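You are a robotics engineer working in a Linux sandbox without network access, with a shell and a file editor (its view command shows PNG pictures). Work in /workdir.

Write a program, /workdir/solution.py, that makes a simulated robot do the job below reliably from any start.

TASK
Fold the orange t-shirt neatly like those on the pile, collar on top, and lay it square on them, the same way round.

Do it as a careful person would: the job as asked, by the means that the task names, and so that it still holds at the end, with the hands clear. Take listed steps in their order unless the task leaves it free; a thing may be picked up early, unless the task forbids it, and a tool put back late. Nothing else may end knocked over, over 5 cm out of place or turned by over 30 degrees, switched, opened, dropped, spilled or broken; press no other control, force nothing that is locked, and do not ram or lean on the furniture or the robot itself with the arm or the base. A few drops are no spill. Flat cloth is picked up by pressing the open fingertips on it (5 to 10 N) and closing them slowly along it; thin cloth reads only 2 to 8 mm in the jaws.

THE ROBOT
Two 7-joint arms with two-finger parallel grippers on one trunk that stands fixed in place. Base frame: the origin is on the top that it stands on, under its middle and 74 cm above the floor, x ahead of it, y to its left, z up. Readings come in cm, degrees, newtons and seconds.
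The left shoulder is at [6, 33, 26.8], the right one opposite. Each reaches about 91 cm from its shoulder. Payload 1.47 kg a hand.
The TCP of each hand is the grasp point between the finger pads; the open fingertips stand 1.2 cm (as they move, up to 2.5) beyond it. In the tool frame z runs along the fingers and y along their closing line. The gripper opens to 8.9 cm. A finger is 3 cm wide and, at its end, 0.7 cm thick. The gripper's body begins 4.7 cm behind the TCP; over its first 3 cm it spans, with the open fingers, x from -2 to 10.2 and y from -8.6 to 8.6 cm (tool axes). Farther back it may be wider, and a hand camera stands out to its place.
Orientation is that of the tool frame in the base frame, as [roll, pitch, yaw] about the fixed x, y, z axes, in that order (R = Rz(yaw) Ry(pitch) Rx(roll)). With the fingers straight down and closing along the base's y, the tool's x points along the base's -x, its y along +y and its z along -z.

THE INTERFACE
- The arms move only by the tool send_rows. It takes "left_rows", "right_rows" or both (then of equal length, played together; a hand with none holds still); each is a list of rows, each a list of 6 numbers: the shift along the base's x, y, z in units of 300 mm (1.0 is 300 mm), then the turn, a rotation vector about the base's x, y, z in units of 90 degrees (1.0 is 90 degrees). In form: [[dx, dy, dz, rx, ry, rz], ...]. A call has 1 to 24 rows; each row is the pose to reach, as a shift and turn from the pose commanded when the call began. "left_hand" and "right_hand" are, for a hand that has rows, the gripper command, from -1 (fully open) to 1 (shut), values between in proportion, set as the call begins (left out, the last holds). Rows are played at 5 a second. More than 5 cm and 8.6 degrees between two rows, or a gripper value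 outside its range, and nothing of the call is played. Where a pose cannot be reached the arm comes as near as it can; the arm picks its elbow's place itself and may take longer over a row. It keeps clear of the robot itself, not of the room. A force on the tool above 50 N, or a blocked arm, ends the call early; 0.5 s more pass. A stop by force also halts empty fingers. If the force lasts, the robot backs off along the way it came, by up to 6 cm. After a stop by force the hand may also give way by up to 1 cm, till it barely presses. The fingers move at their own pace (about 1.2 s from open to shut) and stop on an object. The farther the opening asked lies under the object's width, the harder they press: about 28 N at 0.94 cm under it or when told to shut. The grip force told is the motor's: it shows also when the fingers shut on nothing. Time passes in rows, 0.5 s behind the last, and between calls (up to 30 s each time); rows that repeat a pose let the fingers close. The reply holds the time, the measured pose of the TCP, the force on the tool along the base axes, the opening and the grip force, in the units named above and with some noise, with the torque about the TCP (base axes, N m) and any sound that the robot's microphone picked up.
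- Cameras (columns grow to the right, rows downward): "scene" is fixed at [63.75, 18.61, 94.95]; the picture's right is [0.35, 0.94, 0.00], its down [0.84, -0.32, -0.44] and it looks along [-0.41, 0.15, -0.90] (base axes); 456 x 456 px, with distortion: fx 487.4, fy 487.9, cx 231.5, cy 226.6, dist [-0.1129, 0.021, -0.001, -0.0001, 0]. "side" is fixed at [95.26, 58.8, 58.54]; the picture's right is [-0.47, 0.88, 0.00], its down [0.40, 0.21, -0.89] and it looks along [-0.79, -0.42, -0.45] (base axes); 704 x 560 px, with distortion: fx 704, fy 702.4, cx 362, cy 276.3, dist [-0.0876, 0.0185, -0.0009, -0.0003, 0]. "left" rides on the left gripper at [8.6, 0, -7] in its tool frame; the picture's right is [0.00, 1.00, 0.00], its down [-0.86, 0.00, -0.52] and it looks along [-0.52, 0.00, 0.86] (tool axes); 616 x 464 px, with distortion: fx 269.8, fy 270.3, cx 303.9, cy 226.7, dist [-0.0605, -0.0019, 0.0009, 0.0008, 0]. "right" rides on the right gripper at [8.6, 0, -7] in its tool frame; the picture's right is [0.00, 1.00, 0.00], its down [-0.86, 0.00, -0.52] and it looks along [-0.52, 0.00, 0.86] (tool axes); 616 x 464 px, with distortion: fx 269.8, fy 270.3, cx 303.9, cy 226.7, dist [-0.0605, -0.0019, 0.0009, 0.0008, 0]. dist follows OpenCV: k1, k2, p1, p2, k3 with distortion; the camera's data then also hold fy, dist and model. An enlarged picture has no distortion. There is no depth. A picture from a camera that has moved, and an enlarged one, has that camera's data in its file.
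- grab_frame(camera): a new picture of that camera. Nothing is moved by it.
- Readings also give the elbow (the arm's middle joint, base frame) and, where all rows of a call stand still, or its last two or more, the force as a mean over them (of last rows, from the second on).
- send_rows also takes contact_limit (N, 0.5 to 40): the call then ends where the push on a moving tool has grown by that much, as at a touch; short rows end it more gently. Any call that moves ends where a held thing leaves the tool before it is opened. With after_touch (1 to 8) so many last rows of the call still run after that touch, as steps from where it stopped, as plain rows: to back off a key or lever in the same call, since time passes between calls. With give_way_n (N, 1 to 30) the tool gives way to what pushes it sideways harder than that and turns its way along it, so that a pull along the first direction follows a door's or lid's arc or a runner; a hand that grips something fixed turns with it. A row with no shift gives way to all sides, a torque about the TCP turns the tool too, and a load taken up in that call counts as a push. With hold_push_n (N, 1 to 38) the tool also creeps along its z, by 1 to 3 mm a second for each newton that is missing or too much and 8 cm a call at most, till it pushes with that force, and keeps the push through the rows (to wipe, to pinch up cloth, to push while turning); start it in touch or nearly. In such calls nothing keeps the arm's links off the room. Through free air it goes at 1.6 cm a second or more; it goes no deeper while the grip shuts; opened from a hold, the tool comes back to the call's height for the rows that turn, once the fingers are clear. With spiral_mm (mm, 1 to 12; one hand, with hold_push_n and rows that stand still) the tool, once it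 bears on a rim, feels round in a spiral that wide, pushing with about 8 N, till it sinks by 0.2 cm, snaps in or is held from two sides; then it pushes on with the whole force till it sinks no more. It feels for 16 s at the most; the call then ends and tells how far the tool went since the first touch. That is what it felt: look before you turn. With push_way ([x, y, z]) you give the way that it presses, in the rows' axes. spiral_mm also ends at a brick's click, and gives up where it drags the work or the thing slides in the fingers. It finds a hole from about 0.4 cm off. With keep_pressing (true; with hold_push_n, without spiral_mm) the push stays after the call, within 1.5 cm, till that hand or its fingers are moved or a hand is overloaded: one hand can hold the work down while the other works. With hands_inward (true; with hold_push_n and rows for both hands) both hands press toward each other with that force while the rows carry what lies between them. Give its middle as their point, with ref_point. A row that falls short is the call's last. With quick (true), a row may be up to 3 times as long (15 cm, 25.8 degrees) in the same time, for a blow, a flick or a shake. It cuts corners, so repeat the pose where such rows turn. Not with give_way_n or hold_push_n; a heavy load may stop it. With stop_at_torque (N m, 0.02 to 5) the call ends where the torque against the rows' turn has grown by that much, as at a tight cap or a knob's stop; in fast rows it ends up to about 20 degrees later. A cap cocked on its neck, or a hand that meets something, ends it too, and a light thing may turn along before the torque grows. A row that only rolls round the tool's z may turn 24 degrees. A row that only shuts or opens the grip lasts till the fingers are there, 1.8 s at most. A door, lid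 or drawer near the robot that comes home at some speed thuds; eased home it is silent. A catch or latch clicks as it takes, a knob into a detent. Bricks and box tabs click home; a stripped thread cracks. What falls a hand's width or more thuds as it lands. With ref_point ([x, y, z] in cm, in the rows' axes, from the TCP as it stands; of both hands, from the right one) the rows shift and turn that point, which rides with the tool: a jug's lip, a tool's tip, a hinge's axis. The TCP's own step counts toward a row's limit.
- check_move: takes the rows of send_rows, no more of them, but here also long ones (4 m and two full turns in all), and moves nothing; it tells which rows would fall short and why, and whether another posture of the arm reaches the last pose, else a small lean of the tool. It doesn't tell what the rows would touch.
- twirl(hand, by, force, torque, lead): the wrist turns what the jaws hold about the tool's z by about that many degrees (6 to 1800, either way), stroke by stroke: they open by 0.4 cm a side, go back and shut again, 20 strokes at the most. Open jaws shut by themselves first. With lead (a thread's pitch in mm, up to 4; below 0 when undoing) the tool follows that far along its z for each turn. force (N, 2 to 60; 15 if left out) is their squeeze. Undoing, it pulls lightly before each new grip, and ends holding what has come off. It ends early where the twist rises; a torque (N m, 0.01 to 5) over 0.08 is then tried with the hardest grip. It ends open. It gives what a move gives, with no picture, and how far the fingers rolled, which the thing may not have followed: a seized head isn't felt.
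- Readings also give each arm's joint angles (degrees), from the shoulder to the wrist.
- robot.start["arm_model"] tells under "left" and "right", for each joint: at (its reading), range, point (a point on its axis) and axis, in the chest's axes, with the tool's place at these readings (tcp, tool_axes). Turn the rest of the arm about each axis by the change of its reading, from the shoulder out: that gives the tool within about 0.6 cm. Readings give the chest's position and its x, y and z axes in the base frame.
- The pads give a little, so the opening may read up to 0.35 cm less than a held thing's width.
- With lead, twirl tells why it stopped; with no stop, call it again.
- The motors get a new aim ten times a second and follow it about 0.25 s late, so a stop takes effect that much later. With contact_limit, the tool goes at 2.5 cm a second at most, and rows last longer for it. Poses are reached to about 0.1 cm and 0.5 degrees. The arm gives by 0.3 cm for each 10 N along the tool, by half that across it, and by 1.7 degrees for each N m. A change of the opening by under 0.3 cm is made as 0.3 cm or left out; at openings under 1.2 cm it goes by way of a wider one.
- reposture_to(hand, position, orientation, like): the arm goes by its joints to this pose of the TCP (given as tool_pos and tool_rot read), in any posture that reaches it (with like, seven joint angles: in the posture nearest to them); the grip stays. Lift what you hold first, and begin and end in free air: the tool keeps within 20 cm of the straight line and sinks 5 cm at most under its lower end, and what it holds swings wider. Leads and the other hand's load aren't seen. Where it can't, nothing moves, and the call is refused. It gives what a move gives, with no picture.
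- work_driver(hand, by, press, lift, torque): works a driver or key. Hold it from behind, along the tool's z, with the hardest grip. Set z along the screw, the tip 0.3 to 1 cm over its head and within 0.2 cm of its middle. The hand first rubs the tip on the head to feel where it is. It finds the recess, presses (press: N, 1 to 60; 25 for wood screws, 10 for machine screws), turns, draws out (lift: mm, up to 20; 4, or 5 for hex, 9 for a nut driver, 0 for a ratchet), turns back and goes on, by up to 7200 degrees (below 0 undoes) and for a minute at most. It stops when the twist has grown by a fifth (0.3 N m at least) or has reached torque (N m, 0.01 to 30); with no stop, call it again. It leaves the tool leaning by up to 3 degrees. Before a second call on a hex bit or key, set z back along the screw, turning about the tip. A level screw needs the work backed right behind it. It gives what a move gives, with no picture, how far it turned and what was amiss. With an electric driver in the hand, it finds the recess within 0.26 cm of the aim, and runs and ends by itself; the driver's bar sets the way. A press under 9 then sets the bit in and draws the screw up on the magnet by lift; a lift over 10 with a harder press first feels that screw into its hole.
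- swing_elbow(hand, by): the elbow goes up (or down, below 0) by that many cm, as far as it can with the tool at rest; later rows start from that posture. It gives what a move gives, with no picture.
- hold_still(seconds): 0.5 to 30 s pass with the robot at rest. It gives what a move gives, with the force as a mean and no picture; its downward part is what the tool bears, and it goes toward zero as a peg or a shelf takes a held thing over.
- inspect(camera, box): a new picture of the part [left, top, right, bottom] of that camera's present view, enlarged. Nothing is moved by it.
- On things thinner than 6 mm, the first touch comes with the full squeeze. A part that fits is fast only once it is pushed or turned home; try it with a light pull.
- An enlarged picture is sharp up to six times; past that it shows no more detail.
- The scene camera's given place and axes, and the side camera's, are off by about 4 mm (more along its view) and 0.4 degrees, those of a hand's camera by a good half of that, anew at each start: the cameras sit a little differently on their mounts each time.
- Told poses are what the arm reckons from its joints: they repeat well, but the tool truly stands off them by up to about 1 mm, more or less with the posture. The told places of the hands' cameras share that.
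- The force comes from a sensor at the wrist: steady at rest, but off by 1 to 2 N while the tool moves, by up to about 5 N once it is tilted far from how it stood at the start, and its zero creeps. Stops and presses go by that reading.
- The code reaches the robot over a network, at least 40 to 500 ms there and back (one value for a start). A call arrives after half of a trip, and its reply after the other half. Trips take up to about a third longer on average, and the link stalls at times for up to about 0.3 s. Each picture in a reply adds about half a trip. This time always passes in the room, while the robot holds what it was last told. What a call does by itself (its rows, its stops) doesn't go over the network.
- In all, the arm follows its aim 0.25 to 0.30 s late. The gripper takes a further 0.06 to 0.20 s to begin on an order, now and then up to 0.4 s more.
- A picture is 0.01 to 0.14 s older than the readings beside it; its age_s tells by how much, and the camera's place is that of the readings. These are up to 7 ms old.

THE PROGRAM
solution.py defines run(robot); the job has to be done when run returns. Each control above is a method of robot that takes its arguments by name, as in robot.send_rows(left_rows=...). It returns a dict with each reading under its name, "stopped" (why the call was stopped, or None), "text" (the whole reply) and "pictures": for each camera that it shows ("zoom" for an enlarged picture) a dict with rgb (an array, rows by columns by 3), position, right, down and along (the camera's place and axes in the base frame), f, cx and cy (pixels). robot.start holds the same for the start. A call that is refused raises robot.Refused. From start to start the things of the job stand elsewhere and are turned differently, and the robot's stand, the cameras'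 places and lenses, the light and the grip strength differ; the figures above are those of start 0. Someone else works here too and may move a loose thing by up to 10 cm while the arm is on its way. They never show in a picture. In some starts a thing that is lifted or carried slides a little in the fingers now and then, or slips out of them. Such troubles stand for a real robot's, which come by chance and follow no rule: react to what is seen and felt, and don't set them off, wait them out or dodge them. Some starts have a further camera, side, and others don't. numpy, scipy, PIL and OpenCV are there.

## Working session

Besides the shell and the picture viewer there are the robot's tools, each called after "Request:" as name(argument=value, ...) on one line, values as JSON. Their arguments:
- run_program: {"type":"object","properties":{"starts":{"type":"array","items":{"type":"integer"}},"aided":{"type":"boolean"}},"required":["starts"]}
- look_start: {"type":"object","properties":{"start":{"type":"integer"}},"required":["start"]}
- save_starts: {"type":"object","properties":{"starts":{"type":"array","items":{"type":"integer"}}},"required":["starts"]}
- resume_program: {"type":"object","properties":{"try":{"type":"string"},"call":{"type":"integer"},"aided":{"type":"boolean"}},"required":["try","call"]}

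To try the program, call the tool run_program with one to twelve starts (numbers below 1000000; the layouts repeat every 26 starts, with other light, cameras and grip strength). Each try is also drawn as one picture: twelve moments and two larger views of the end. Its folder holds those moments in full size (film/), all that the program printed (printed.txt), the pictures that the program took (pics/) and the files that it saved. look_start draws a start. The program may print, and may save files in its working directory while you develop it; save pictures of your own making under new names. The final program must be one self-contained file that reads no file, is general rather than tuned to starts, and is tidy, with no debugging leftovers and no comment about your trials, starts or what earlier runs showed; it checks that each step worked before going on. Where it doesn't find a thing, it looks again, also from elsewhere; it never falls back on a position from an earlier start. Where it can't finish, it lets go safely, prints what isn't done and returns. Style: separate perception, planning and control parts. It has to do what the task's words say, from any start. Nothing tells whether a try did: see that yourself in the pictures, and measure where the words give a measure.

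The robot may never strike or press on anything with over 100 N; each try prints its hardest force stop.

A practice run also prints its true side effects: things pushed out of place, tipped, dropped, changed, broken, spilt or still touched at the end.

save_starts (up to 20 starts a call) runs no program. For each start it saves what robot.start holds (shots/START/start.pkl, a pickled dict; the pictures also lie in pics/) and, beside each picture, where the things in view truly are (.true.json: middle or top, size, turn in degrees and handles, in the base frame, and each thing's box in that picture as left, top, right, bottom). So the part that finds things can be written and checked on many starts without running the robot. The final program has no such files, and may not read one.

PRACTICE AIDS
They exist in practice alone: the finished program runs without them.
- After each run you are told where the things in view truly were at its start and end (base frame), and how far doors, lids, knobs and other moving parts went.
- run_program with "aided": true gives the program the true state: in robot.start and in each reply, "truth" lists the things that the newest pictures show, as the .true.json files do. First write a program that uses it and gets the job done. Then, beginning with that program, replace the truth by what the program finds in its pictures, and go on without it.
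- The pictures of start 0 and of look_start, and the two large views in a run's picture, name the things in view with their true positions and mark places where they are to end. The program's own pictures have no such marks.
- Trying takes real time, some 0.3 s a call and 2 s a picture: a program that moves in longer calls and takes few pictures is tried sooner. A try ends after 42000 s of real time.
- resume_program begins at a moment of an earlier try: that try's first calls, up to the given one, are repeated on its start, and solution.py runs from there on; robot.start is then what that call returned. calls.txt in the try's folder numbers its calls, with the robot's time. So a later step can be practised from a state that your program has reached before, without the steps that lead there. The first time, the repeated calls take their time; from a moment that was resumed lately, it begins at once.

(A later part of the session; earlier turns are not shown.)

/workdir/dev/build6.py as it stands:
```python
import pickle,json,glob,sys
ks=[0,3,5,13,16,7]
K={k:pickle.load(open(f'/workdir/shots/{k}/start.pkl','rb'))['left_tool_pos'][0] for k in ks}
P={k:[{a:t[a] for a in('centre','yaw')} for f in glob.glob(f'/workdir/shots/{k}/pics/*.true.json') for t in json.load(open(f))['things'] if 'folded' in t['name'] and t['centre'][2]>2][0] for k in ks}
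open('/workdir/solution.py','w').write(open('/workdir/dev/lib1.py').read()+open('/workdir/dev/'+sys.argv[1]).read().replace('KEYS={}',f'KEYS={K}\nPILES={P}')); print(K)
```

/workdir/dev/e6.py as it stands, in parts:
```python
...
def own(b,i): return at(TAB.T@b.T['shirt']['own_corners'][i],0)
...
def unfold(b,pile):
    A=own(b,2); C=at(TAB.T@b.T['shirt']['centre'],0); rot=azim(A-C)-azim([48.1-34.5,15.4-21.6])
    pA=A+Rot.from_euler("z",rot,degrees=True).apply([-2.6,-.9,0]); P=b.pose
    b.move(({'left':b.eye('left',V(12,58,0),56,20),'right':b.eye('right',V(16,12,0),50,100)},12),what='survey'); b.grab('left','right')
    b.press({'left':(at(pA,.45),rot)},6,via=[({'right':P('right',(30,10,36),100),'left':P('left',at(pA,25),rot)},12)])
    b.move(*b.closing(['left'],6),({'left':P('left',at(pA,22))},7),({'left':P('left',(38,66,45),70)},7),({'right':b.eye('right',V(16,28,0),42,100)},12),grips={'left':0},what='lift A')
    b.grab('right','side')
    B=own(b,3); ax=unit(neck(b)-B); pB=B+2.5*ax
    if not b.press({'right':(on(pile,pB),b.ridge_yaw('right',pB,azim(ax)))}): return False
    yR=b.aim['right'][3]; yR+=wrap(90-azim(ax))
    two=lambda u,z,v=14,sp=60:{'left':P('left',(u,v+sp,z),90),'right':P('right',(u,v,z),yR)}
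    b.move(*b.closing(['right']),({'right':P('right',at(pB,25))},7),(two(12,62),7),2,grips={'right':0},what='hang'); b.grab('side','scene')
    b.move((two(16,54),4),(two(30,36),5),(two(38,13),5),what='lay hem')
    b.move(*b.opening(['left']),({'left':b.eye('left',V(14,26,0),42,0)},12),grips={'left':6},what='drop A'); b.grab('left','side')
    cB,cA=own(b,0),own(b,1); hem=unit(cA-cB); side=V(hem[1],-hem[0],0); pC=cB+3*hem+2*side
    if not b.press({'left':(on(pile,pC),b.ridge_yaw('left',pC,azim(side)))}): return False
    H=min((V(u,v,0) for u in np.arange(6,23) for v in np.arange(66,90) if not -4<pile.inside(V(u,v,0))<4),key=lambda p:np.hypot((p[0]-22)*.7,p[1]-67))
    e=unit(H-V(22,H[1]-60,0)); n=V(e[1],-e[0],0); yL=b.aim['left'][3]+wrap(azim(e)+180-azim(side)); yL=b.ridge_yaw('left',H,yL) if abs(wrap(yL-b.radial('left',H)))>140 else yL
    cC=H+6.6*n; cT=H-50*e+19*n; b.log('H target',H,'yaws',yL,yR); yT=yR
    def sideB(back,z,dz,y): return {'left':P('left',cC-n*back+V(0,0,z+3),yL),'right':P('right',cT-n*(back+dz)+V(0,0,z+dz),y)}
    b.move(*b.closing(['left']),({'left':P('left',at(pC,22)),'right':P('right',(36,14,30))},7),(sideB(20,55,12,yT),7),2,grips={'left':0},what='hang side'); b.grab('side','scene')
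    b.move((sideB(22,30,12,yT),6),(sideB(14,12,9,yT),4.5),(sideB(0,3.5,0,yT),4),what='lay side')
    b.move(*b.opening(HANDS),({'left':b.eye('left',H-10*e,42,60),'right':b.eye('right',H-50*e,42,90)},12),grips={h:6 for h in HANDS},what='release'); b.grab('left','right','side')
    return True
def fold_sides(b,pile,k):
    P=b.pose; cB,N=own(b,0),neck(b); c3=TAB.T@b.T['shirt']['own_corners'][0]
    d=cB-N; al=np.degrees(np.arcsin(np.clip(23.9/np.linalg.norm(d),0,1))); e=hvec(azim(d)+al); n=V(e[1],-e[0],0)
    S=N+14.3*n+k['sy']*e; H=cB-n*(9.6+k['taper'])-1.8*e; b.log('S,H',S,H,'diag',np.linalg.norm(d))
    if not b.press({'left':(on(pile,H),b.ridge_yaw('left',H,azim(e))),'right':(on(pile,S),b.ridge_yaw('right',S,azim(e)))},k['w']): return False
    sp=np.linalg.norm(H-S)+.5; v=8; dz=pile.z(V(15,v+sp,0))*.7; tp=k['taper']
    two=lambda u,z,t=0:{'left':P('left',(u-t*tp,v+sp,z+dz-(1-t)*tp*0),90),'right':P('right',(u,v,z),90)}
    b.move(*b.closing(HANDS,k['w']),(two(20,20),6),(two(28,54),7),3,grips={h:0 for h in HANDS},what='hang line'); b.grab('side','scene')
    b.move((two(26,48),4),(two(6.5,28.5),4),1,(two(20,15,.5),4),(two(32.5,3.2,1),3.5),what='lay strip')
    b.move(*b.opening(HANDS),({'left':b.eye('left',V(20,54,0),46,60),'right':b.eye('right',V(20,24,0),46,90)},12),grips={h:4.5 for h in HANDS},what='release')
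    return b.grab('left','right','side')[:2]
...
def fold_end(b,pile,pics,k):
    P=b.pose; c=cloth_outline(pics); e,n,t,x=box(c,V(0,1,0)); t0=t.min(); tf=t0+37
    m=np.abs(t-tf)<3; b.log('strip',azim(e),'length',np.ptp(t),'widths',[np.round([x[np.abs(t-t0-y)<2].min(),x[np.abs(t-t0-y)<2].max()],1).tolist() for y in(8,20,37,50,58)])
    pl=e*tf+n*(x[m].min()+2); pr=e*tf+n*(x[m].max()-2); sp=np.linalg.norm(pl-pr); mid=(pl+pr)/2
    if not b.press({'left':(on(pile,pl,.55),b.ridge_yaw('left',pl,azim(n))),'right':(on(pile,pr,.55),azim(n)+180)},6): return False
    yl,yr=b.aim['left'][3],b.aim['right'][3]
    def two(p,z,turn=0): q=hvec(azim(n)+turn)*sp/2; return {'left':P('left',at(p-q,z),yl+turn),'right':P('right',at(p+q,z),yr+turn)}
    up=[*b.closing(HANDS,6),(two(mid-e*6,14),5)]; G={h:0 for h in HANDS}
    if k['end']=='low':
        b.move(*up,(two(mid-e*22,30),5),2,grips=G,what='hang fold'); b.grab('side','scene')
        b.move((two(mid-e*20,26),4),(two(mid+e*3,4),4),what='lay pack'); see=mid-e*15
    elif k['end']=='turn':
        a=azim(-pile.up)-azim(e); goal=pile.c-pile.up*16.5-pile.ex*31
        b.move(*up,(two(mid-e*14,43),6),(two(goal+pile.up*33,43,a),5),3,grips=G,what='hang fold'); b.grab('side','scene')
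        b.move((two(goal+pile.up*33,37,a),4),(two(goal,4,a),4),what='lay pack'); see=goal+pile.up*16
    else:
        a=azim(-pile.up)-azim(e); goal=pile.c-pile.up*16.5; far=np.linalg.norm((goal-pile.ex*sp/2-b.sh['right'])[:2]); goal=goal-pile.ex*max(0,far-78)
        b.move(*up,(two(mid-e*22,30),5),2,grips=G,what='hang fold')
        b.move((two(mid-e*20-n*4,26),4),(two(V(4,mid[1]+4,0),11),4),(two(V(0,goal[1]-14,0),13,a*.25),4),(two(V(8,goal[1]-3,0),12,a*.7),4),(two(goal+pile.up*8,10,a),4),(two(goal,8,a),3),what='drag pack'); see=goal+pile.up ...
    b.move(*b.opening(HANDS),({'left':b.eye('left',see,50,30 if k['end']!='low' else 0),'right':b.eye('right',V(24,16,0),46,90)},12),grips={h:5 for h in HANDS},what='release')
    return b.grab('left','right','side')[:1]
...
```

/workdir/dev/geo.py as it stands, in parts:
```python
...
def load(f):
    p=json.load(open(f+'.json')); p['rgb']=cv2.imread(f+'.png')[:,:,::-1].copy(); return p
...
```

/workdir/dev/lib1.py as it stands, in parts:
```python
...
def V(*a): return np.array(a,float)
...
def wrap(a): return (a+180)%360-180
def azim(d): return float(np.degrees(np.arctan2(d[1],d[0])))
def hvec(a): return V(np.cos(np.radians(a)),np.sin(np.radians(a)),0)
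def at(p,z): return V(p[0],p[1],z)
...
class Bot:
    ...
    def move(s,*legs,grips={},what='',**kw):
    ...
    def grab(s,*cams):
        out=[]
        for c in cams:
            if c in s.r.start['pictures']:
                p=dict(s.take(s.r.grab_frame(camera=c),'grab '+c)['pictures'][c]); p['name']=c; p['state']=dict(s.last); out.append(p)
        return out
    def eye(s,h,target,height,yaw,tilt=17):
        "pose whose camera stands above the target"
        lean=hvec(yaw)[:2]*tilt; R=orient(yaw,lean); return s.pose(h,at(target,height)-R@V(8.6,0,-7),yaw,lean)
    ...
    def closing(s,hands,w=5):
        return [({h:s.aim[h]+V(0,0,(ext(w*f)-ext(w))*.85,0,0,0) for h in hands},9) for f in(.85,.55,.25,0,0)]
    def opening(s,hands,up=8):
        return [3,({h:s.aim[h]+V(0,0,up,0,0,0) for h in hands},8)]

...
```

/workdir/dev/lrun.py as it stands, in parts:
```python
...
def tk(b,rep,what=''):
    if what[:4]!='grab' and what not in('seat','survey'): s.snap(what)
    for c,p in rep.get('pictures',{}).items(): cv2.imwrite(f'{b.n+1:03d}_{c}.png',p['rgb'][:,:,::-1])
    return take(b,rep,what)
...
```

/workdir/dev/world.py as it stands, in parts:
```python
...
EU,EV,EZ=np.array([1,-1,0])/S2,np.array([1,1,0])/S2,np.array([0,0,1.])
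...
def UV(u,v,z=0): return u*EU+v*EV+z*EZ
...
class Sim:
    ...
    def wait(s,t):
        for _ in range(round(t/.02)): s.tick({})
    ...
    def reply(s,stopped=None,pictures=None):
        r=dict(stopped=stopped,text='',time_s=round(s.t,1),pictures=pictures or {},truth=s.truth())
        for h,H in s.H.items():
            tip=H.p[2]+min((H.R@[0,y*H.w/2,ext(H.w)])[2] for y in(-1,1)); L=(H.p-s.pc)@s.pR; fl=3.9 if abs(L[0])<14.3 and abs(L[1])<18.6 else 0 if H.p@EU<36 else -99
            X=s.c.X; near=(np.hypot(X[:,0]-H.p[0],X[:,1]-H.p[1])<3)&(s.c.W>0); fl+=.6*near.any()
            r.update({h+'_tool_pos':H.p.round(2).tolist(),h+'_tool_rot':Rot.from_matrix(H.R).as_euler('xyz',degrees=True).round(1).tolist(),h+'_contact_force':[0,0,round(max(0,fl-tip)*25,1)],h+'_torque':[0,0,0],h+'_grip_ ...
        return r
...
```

View /workdir/start0/pics/000_side.png

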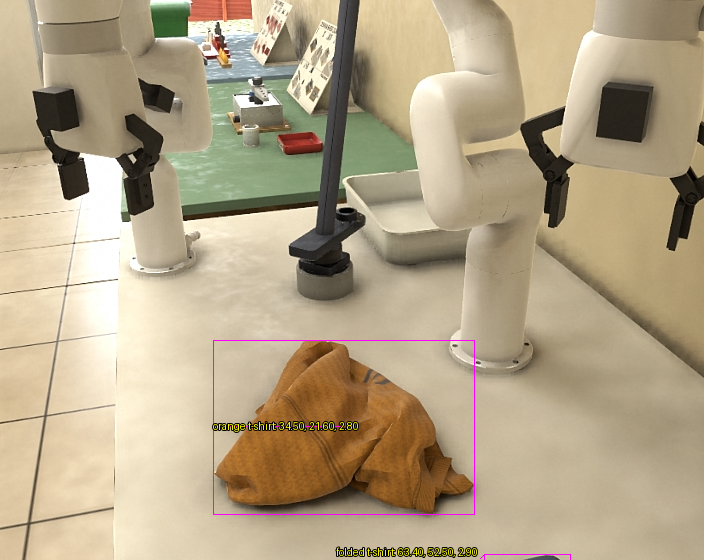

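View /workdir/runs/005_start25/film.png

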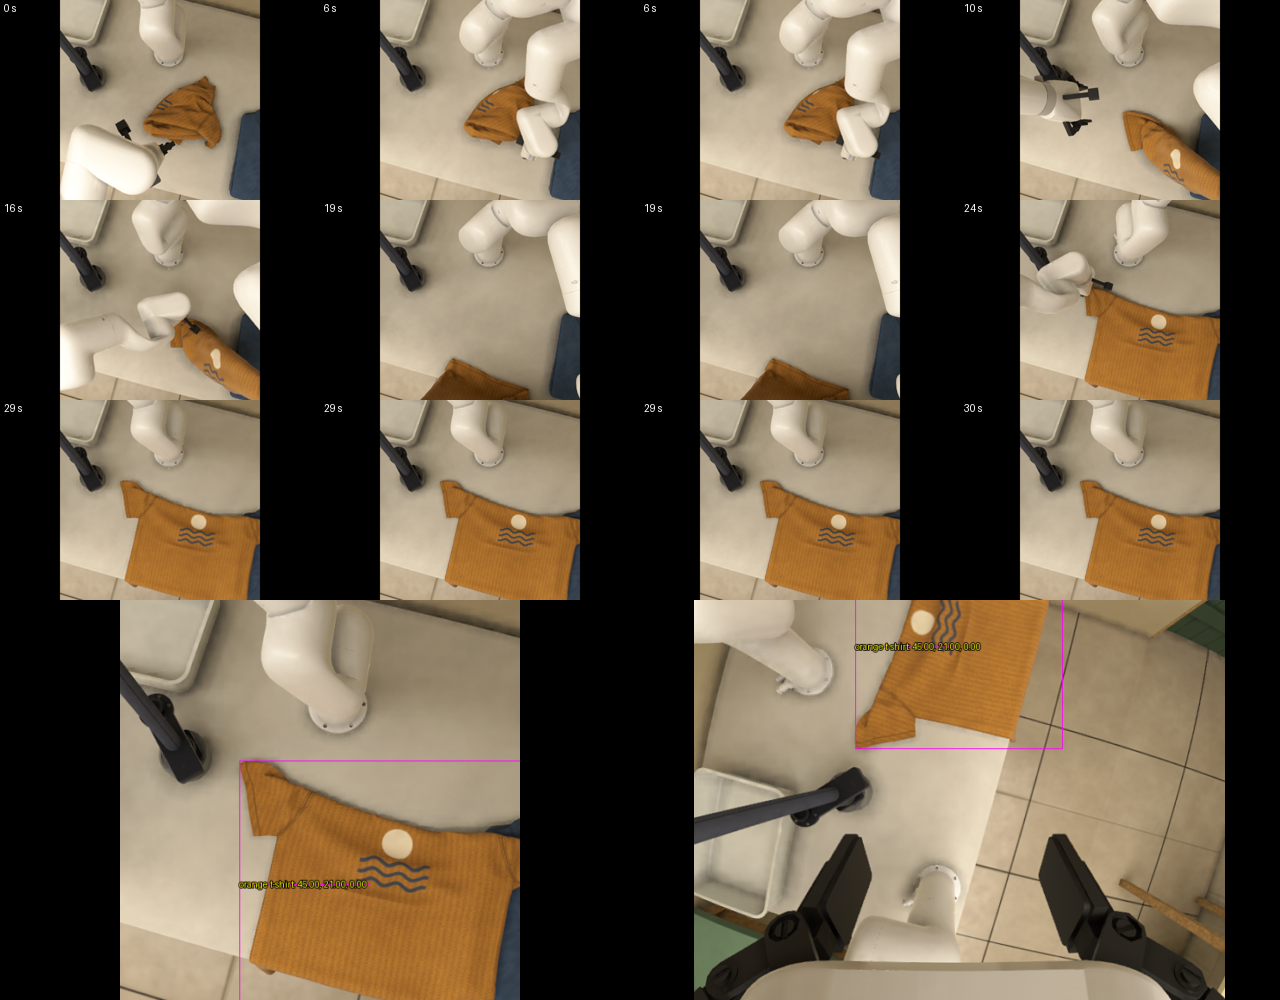

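```bash
cd /workdir; python3 -c "
import sys; sys.path.insert(0,'dev')
import json,glob,numpy as np
S2=2**.5
TAB=np.array([[1,1,0],[-1,1,0],[0,0,S2]])/S2
for k in range(28):
    th=[t for f in glob.glob(f'shots/{k}/pics/*.true.json') for t in json.load(open(f))['things']]
    p=[t for t in th if 'folded' in t['name'] and t['centre'][2]>2]; h=[t for t in th if 'orange' in t['name']][0]
    r=lambda x:np.round(TAB.T@np.array(x),0)[:2].tolist()
    print(k,'pile',r(p[0]['centre']) if p else None,round(p[0]['yaw']-45) if p else None,'heap',r(h['centre']),'A',r(h['own_corners'][2]),'B',r(h['own_corners'][3]),len(glob.glob(f'shots/{k}/pics/*side.png')))
"; cat dev/geo.py dev/m.py; cat dev/t3.py dev/t4.py
```

```text
0 pile [8.0, 82.0] 2 heap [9.0, 40.0] A [23.0, 45.0] B [3.0, 25.0] 1
1 pile [10.0, 78.0] 12 heap [12.0, 33.0] A [25.0, 40.0] B [8.0, 18.0] 1
2 pile [6.0, 51.0] -3 heap [13.0, 13.0] A [24.0, 23.0] B [13.0, -2.0] 1
3 pile [10.0, 76.0] -9 heap [14.0, 37.0] A [23.0, 49.0] B [16.0, 22.0] 1
4 pile [2.0, 81.0] 22 heap [15.0, 40.0] A [28.0, 47.0] B [9.0, 26.0] 1
5 pile [10.0, 71.0] 8 heap [13.0, 35.0] A [28.0, 38.0] B [5.0, 22.0] 1
6 pile [10.0, 76.0] -5 heap [13.0, 41.0] A [25.0, 49.0] B [10.0, 25.0] 1
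7 pile [7.0, 72.0] -7 heap [8.0, 35.0] A [18.0, 46.0] B [9.0, 20.0] 1
8 pile [5.0, 76.0] 10 heap [10.0, 38.0] A [24.0, 43.0] B [4.0, 23.0] 1
9 pile [11.0, 81.0] 17 heap [11.0, 37.0] A [23.0, 46.0] B [9.0, 22.0] 1
10 pile [1.0, 82.0] 21 heap [16.0, 42.0] A [30.0, 47.0] B [9.0, 28.0] 1
11 pile [11.0, 77.0] 14 heap [11.0, 40.0] A [23.0, 48.0] B [8.0, 25.0] 1
12 pile [12.0, 50.0] 3 heap [14.0, 15.0] A [26.0, 24.0] B [13.0, -1.0] 1
13 pile [2.0, 77.0] 14 heap [2.0, 43.0] A [13.0, 54.0] B [2.0, 28.0] 1
14 pile [4.0, 81.0] 1 heap [5.0, 38.0] A [19.0, 43.0] B [-2.0, 24.0] 1
15 pile [6.0, 74.0] -2 heap [15.0, 39.0] A [30.0, 42.0] B [7.0, 25.0] 1
16 pile [10.0, 79.0] -10 heap [12.0, 38.0] A [26.0, 42.0] B [5.0, 24.0] 1
17 pile [2.0, 81.0] -12 heap [12.0, 40.0] A [26.0, 45.0] B [6.0, 26.0] 1
18 pile [12.0, 74.0] -9 heap [3.0, 40.0] A [16.0, 47.0] B [-2.0, 25.0] 1
19 pile [12.0, 76.0] 10 heap [10.0, 39.0] A [24.0, 42.0] B [2.0, 26.0] 1
20 pile [13.0, 75.0] 9 heap [2.0, 43.0] A [11.0, 54.0] B [4.0, 27.0] 1
21 pile [13.0, 79.0] 6 heap [10.0, 38.0] A [20.0, 49.0] B [11.0, 22.0] 1
22 pile [8.0, 77.0] -1 heap [6.0, 39.0] A [19.0, 46.0] B [1.0, 24.0] 1
23 pile [9.0, 80.0] -11 heap [5.0, 39.0] A [18.0, 47.0] B [2.0, 24.0] 1
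24 pile [12.0, 77.0] -4 heap [11.0, 44.0] A [22.0, 54.0] B [11.0, 28.0] 1
25 pile None None heap [6.0, 41.0] A [14.0, 54.0] B [10.0, 26.0] 1
26 pile [8.0, 82.0] 2 heap [9.0, 40.0] A [23.0, 45.0] B [3.0, 25.0] 1
27 pile [10.0, 78.0] 12 heap [12.0, 33.0] A [25.0, 40.0] B [8.0, 18.0] 1
import numpy as np,cv2,json,pickle
def project(p,P):
    d=np.asarray(P,float)-np.asarray(p['position'])
    z=d@np.asarray(p['along']); zz=np.where(z>1e-3,z,np.nan)
    x=d@np.asarray(p['right'])/zz; y=d@np.asarray(p['down'])/zz
    k=p.get('dist')
    if k is not None:
        r2=x*x+y*y; r2=np.where(r2>3.0,np.nan,r2)
        g=1+k[0]*r2+k[1]*r2**2+k[4]*r2**3
        x,y=x*g+2*k[2]*x*y+k[3]*(r2+2*x*x), y*g+k[2]*(r2+2*y*y)+2*k[3]*x*y
    return np.stack([p['f']*x+p['cx'],p.get('fy',p['f'])*y+p['cy']],-1)
def ortho(p,x0,x1,y0,y1,s,z=0):
    # picture: up = +x, left = +y
    xs=np.arange(x1,x0,-1/s); ys=np.arange(y1,y0,-1/s)
    X,Y=np.meshgrid(xs,ys,indexing='ij')
    uv=project(p,np.stack([X,Y,np.full_like(X,z)],-1))
    uv=np.nan_to_num(uv,nan=-10).astype(np.float32)
    im=cv2.remap(p['rgb'],uv[...,0],uv[...,1],cv2.INTER_LINEAR)
    h,w=p['rgb'].shape[:2]
    ok=(uv[...,0]>=0)&(uv[...,0]<w-1)&(uv[...,1]>=0)&(uv[...,1]<h-1)
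    return im,ok
def grid(im,x0,x1,y0,y1,s,step=10):
    for x in range(int(np.ceil(x0/step))*step,int(x1),step):
        r=int((x1-x)*s); cv2.line(im,(0,r),(im.shape[1],r),(0,160,0),1); cv2.putText(im,str(x),(2,r-2),0,0.4,(255,0,0),1)
    for y in range(int(np.ceil(y0/step))*step,int(y1),step):
        c=int((y1-y)*s); cv2.line(im,(c,0),(c,im.shape[0]),(0,160,0),1); cv2.putText(im,str(y),(c+2,12),0,0.4,(255,0,0),1)
    return im
def load(f):
    p=json.load(open(f+'.json')); p['rgb']=cv2.imread(f+'.png')[:,:,::-1].copy(); return p
S2=2**.5
def orthouv(p,u0,u1,v0,v1,s,z=0):
    # picture: down = +u, right = +v
    U,V=np.meshgrid(np.arange(u0,u1,1/s),np.arange(v0,v1,1/s),indexing='ij')
    uv=np.nan_to_num(project(p,np.stack([(U+V)/S2,(V-U)/S2,np.full_like(U,z)],-1)),nan=-10).astype(np.float32)
    return cv2.remap(p['rgb'],uv[...,0],uv[...,1],cv2.INTER_CUBIC)
def griduv(im,u0,u1,v0,v1,s,step=10):
    o=im.copy()
    for u in range(int(np.ceil(u0/step))*step,int(u1),step):
        r=int((u-u0)*s); cv2.line(o,(0,r),(im.shape[1],r),(0,120,0),1)
    for v in range(int(np.ceil(v0/step))*step,int(v1),step):
        c=int((v-v0)*s); cv2.line(o,(c,0),(c,im.shape[0]),(0,120,0),1)
    o=cv2.addWeighted(o,.4,im,.6,0)
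    for u in range(int(np.ceil(u0/step))*step,int(u1),step): cv2.putText(o,str(u),(2,int((u-u0)*s)-2),0,0.4,(255,0,0),1)
    for v in range(int(np.ceil(v0/step))*step,int(v1),step): cv2.putText(o,str(v),(int((v-v0)*s)+2,12),0,0.4,(255,0,0),1)
    return o
if __name__=='__main__':
    import sys
    B=list(map(float,sys.argv[1].split(','))); cols=int(sys.argv[2]); ims=[]
    for f in sys.argv[3:]:
        im=griduv(orthouv(load(f[:-4]),*B[:5],z=B[5] if len(B)>5 else 0.3),*B[:5]); cv2.putText(im,f[5:-4].replace('/pics',''),(30,30),0,.5,(0,0,255),1); ims.append(im[:,:,::-1])
    while len(ims)%cols: ims.append(ims[0]*0)
    cv2.imwrite('out/a.png',np.vstack([np.hstack(ims[i:i+cols]) for i in range(0,len(ims),cols)]))
import sys,cv2,numpy as np
# usage: m.py out cols height files...
out,cols,H=sys.argv[1],int(sys.argv[2]),int(sys.argv[3])
ims=[]
for f in sys.argv[4:]:
    im=cv2.imread(f); im=cv2.resize(im,(int(im.shape[1]*H/im.shape[0]),H),interpolation=cv2.INTER_CUBIC if H>im.shape[0] else cv2.INTER_AREA)
    cv2.putText(im,f.split('/')[-1][:-4],(4,16),0,0.55,(0,0,255),2); ims.append(im)
rows=[np.hstack(ims[i:i+cols]) for i in range(0,len(ims),cols)]
W=max(r.shape[1] for r in rows)
cv2.imwrite(out,np.vstack([np.pad(r,((0,0),(0,W-r.shape[1]),(0,0))) for r in rows]))
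from t1 import *
import pickle
c=float(sys.argv[1])
s=Sim(0,arms=False,c=c); s.pc+=UV(0,16); s.flat(UV(9,10),225,-1); s.begin(); s.c.V[:,2]=-1; s.wait(1.5); b=Bot(s)
def arc(p,line,n,f=.55,ex=0,ze=2.5):
    d=(p-line)@n; o=p-n*d
    return [o+n*d*np.cos(t)+[0,0,max(ze,abs(d)*f*np.sin(t)+2.5)] for t in np.radians([40,90,140])]+[o-n*(d-ex*np.sign(d))+[0,0,ze]]
def fold(pl,pr,line,n,yl,yr,**k):
    pinch(b,left=(pl,down(yl)),right=(pr,down(yr)))
    b.go(left=[(q,None) for q in arc(pl,line,n,**k)],right=[(q,None) for q in arc(pr,line,n,**k)]); s.snap()
    release(b,['left','right']); s.snap()
for m in(1,-1):
    line=s.pt(m*14.3,40); fold(G(s.pt(m*22.5,63)),G(s.pt(m*33,13)),line,EU,45,45,ex=1.5)
u=(s.pt(0,60)@EU); v=s.pt(0,63)@EV
fold(UV(u-12,v),UV(u+12,v),s.pt(0,37.5),EV,-45,135,ex=1.5,ze=3.5)
pickle.dump(s.c.X,open(f'/tmp/pack_c{c}.pk','wb'))
s.sheet(f'/workdir/out/t2_{c}.png',6)
from t1 import *
import pickle
c=float(sys.argv[1]); mode=sys.argv[2]; pk=sys.argv[3]
s=Sim(0,arms=False,c=c); s.pc+=UV(0,-4); s.pR=Rot.from_euler('z',45,degrees=True).as_matrix(); s.c.X[:]=pickle.load(open(f'/tmp/pack_{pk}{c}.pk','rb')); s.put('right',UV(30,-40,40),down(0))
X=s.c.X[:,:3]; pu,pv=s.pc@EU,s.pc@EV; E=(90,30,70)
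def place(ctr,a):
    m=(X.max(0)+X.min(0))/2*[1,1,0]; X[:]=(X-m)@Rot.from_euler('z',a,degrees=True).as_matrix().T+ctr
if mode=='hang':
    s.begin(); b=Bot(s); vf=(X@EV).max(); u=(X@EU).mean()
    pinch(b,w=8,left=(UV(u,vf-3,.6),down(-45)))
    b.go(left=[(UV(u,vf-12,18),None),(UV(u,vf-22,45),None)],hold=3); s.snap('hang')
    b.go(left=(UV(pu-20,pv,45),down(45 if pk=='c' else -135)),hold=5); s.snap(eye=E)
    for k in(10,20,28): b.go(left=(UV(pu-20+k,pv,42-k),None)); s.snap(eye=E)
    b.go(left=(UV(pu+16,pv,7),None))
if mode=='side':
    place(UV(pu,pv-33),-90); s.begin(); b=Bot(s); vf=(X@EV).max()
    pinch(b,w=8,left=(UV(pu+2,vf-3,.6),down(-45))); s.snap(eye=E)
    for dv,z in((0,16),(8,16),(18,14),(28,10)): b.go(left=(UV(pu+2,vf-3+dv,z),None)); s.snap(eye=E)
    b.go(left=(UV(pu+2,pv+12,7),None))
if mode=='front':
    s.pR=Rot.from_euler('z',135,degrees=True).as_matrix(); s.pc+=UV(0,6); pv+=6
    place(UV(pu,pv-41),0); s.begin(); b=Bot(s); vf=(X@EV).max()
    pinch(b,w=8,left=(UV(pu,vf-3,.6),down(-45))); s.snap(eye=E)
    for dv,z in((0,14),(8,14),(20,12),(32,9)): b.go(left=(UV(pu,vf-3+dv,z),None)); s.snap(eye=E)
    b.go(left=(UV(pu,pv+16,7),None))
release(b,['left']); s.snap(eye=E); print(mode,s.score())
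s.sheet(f'/workdir/out/t2_{mode}{pk}.png',6)
```

```bash
cd /workdir; python3 - <<'E'
s=open('dev/lrun.py').read()
s=s.replace("    if what[:4]!='grab' and","""    if what=='lift A':
        U=s.c.U; i=np.where((U[:,0]<-27.5))[0]; p=np.array(s.heap['own_corners'][3])+UV(3,2); L=s.H['left'].p; e=(L-p)*[1,1,0]; e/=np.linalg.norm(e); n=np.cross(e,EZ)
        tg=p+np.outer(U[i,0]+35.8,e)+np.outer(U[i,1]-12,n)+np.outer(.4+.1*U[i,2],EZ); s.c.W[i]=0
        for T in(tg-e*4+[0,0,2],tg): s.c.G[i,:3]=(T-s.c.X[i,:3])/1.0; s.wait(1.0)
        s.c.G[i]=0; s.wait(.6); s.c.W[i]=s.c.W0[i]; s.wait(.3); rep.update(s.reply())
    if what[:4]!='grab' and""")
open('dev/lrun.py','w').write(s)
s=open('dev/e6.py').read()
s=s.replace("P('left',(38,66,45),70)","P('left',(24,62,52),70)")
s=s.replace("for y in(8,20,37,50,58)])","for y in(8,20,37,50,58) if (np.abs(t-t0-y)<2).any()])")
open('dev/e6.py','w').write(s)
E
python3 dev/build6.py e6.py; (python3 dev/lrun.py 0 > /tmp/o0 2>&1 & python3 dev/lrun.py 3 > /tmp/o3 2>&1; wait); cat /tmp/o0 /tmp/o3
```

```text
{0: 37.73, 3: 36.28, 5: 42.75, 13: 39.66, 16: 38.04, 7: 34.02}
  ! t=25.8 left wall 0.9
  ! t=27.7 arms -2.2 [6 6]
  ! t=30.8 arms -3.4 [3 6]
  ! t=33.5 arms -3.0 [3 6]
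  ! t=46.2 arms 0.3 [3 6]
  ! t=46.4 right post -1.4 2
  ! t=48.1 right post -1.9 2
  ! t=48.1 arms -3.7 [2 2]
  ! t=51.1 arms -5.4 [5 6]
  ! t=54.0 arms -6.3 [5 6]
  ! t=54.2 right post -0.4 2
  ! t=57.3 arms -5.6 [5 6]
  ! t=60.6 arms -0.4 [3 6]
  ! t=63.4 arms -4.6 [6 6]
  ! t=66.1 arms -4.6 [6 6]
  ! t=66.7 left post 0.4 2
  ! t=69.0 arms -4.6 [6 6]
  ! t=72.1 arms -2.1 [6 5]
  ! t=75.0 arms 0.7 [5 6]
0 t 95 {'x': (np.float64(0.1), np.float64(9.7)), 'y': (np.float64(-0.6), np.float64(-8.8)), 'size': (24.6, 40.9), 'ang': 14.2, 'fill': np.float64(0.611), 'neck': [4.4, -7.6, 7.2], 'top': 14.2}
  ! t=25.8 left wall -0.2
  ! t=27.5 arms -2.7 [3 6]
  ! t=30.2 arms -4.6 [4 6]
  ! t=41.3 arms -3.4 [3 6]
  ! t=41.5 right post -1.6 2
  ! t=42.8 right post -2.2 2
  ! t=42.8 arms -2.2 [3 3]
  ! t=45.0 arms -4.5 [5 6]
  ! t=48.1 arms -4.2 [5 6]
  ! t=51.1 arms -4.2 [5 6]
  ! t=55.7 arms 1.5 [3 6]
  ! t=57.4 arms -4.3 [6 5]
  ! t=60.0 arms -4.3 [6 5]
  ! t=63.0 arms -6.4 [6 5]
  ! t=63.4 right post 0.8 2
  ! t=66.0 left short [ 1. 52. 26.] 1.0 2.2 [-40. 117. 163. 127. -66. 163. -60.]
  ! t=66.2 right post -0.9 2
  ! t=66.2 arms -1.2 [6 6]
  ! t=69.7 right post 0.0 1
  ! t=69.7 arms -4.3 [5 6]
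3 t 84 {'x': (np.float64(-14.1), np.float64(6.3)), 'y': (np.float64(2.0), np.float64(-9.6)), 'size': (25.1, 48.9), 'ang': 3.3, 'fill': np.float64(0.581), 'neck': [-7.2, -7.4, 8.2], 'top': 13.0}
```

View /workdir/out/l0.png

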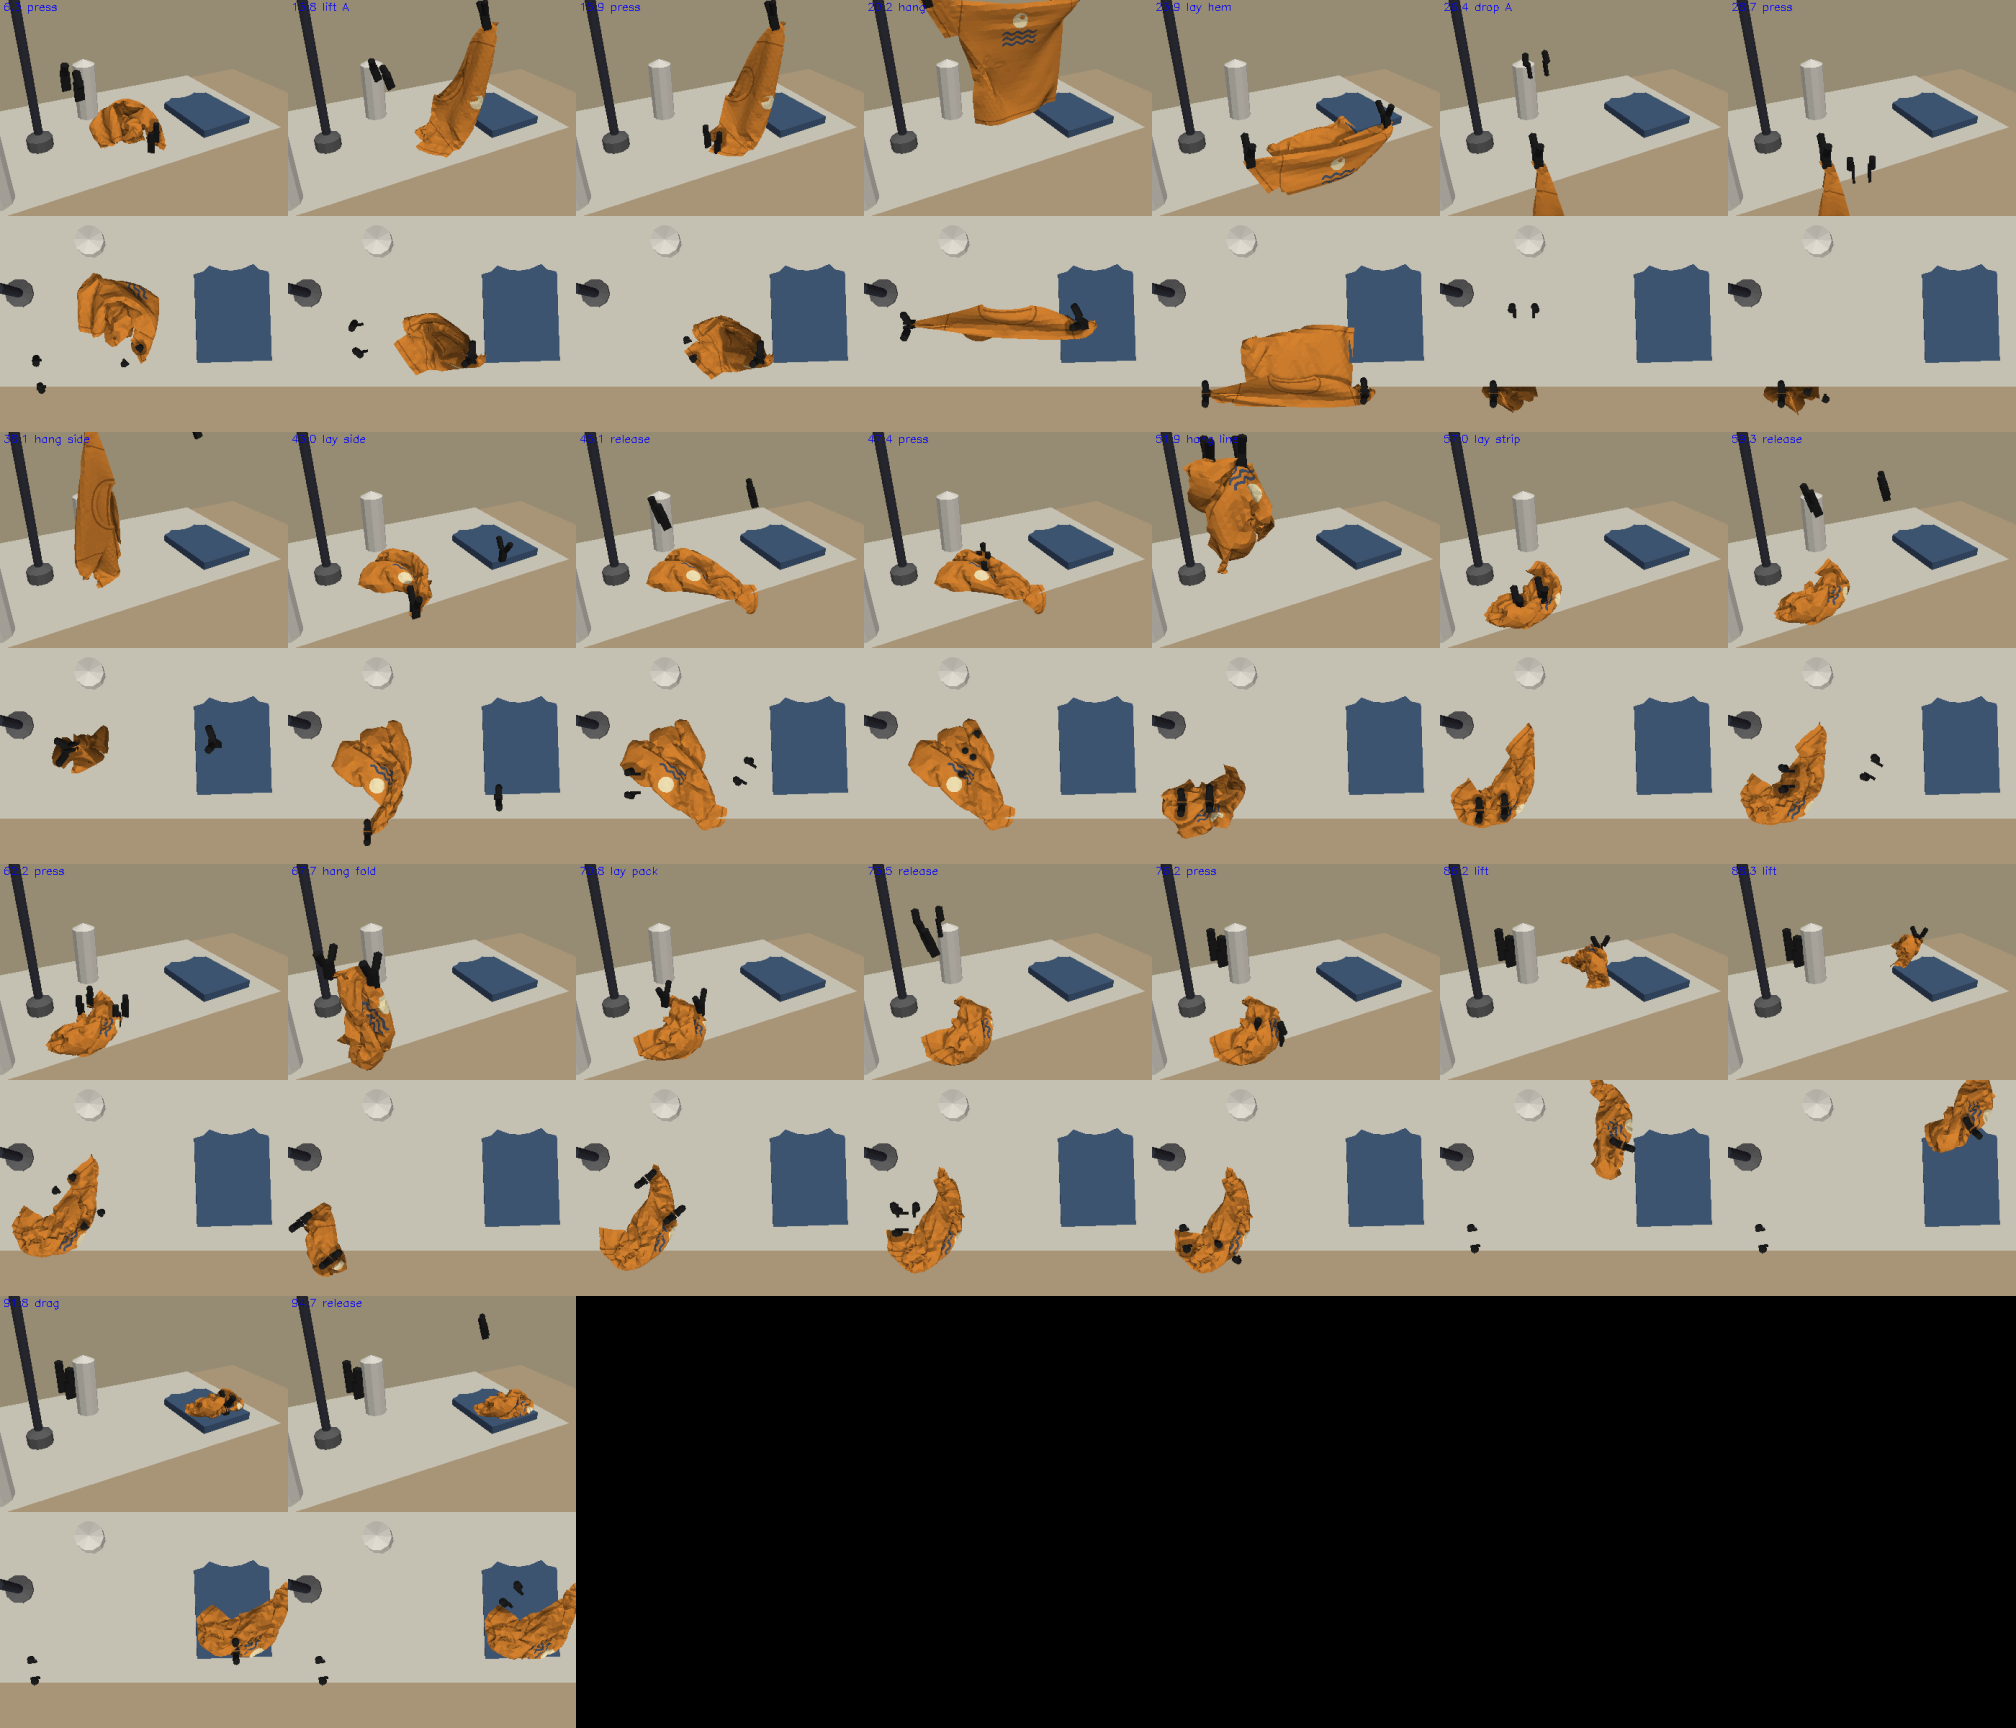

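```bash
cd /workdir; python3 - <<'E'
s=open('dev/e6.py').read()
a=s.index("    yR=b.aim['right'][3]; yR+=wrap(90-azim(ax))"); c=s.index("    cB,cA=own(b,0),own(b,1)")
s=s[:a]+"""    yR=b.aim['right'][3]; yR+=wrap(90-azim(ax)); d=hvec(35); l=hvec(125); R0=V(13,15,0)
    two=lambda t,z,sp=60:{'left':P('left',at(R0+d*t+l*sp,z),125),'right':P('right',at(R0+d*t,z),yR+25)}
    b.move(*b.closing(['right']),({'right':P('right',at(pB,25))},7),(two(0,62),7),2,grips={'right':0},what='hang'); b.grab('side','scene')
    b.move((two(4,54),4),(two(20,36),5),(two(25,14),5),what='lay hem')
    b.move(*b.opening(['left']),({'left':b.eye('left',V(14,30,0),48,-10)},12),grips={'left':6},what='drop A'); b.grab('left','side')
"""+s[c:]
s=s.replace("two=lambda u,z,t=0:{'left':P('left',(u-t*tp,v+sp,z+dz-(1-t)*tp*0),90),'right':P('right',(u,v,z),90)}","two=lambda u,z,t=0:{'left':P('left',(u-t*tp,v+sp,z+dz),90),'right':P('right',(u,v,z),90,(min(0,u-26)*1.3,0))}")
s=s.replace("'right':P('right',(36,14,30))},7)","'right':P('right',(32,18,32))},7)")
open('dev/e6.py','w').write(s)
E
python3 dev/build6.py e6.py; (python3 dev/lrun.py 0 > /tmp/o0 2>&1 & python3 dev/lrun.py 3 > /tmp/o3 2>&1; wait); cat /tmp/o0 /tmp/o3
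```

```text
{0: 37.73, 3: 36.28, 5: 42.75, 13: 39.66, 16: 38.04, 7: 34.02}
  ! t=57.8 arms 0.2 [6 6]
  ! t=60.0 arms 1.2 [6 6]
  ! t=63.1 arms 1.2 [6 6]
  ! t=66.0 arms 1.2 [6 6]
  ! t=68.7 left wall -0.4
  ! t=69.1 left wall 0.0
  ! t=69.1 arms 0.9 [6 6]
0 t 86 {'x': (np.float64(-25.7), np.float64(-4.3)), 'y': (np.float64(2.0), np.float64(5.4)), 'size': (33.5, 49.4), 'ang': -28.3, 'fill': np.float64(0.729), 'neck': [-19.2, 21.6, 0.3], 'top': 13.5}
  ! t=56.3 arms 0.9 [6 6]
  ! t=57.6 arms 1.9 [6 6]
  ! t=60.0 arms 1.9 [6 6]
  ! t=62.2 left wall 1.0
  ! t=63.0 left wall -2.3
  ! t=63.0 arms -3.9 [6 6]
  ! t=66.4 left wall -3.4
  ! t=66.4 right post 0.5 2
  ! t=67.4 arms 2.0 [6 6]
  ! t=69.0 arms 1.9 [6 6]
  ! t=71.3 left wall -1.7
  ! t=73.2 left wall -5.9
3 t 84 {'x': (np.float64(-3.7), np.float64(1.5)), 'y': (np.float64(0.2), np.float64(-3.4)), 'size': (31.6, 33.2), 'ang': 7.3, 'fill': np.float64(0.855), 'neck': [-0.4, 7.7, 6.3], 'top': 11.1}
```

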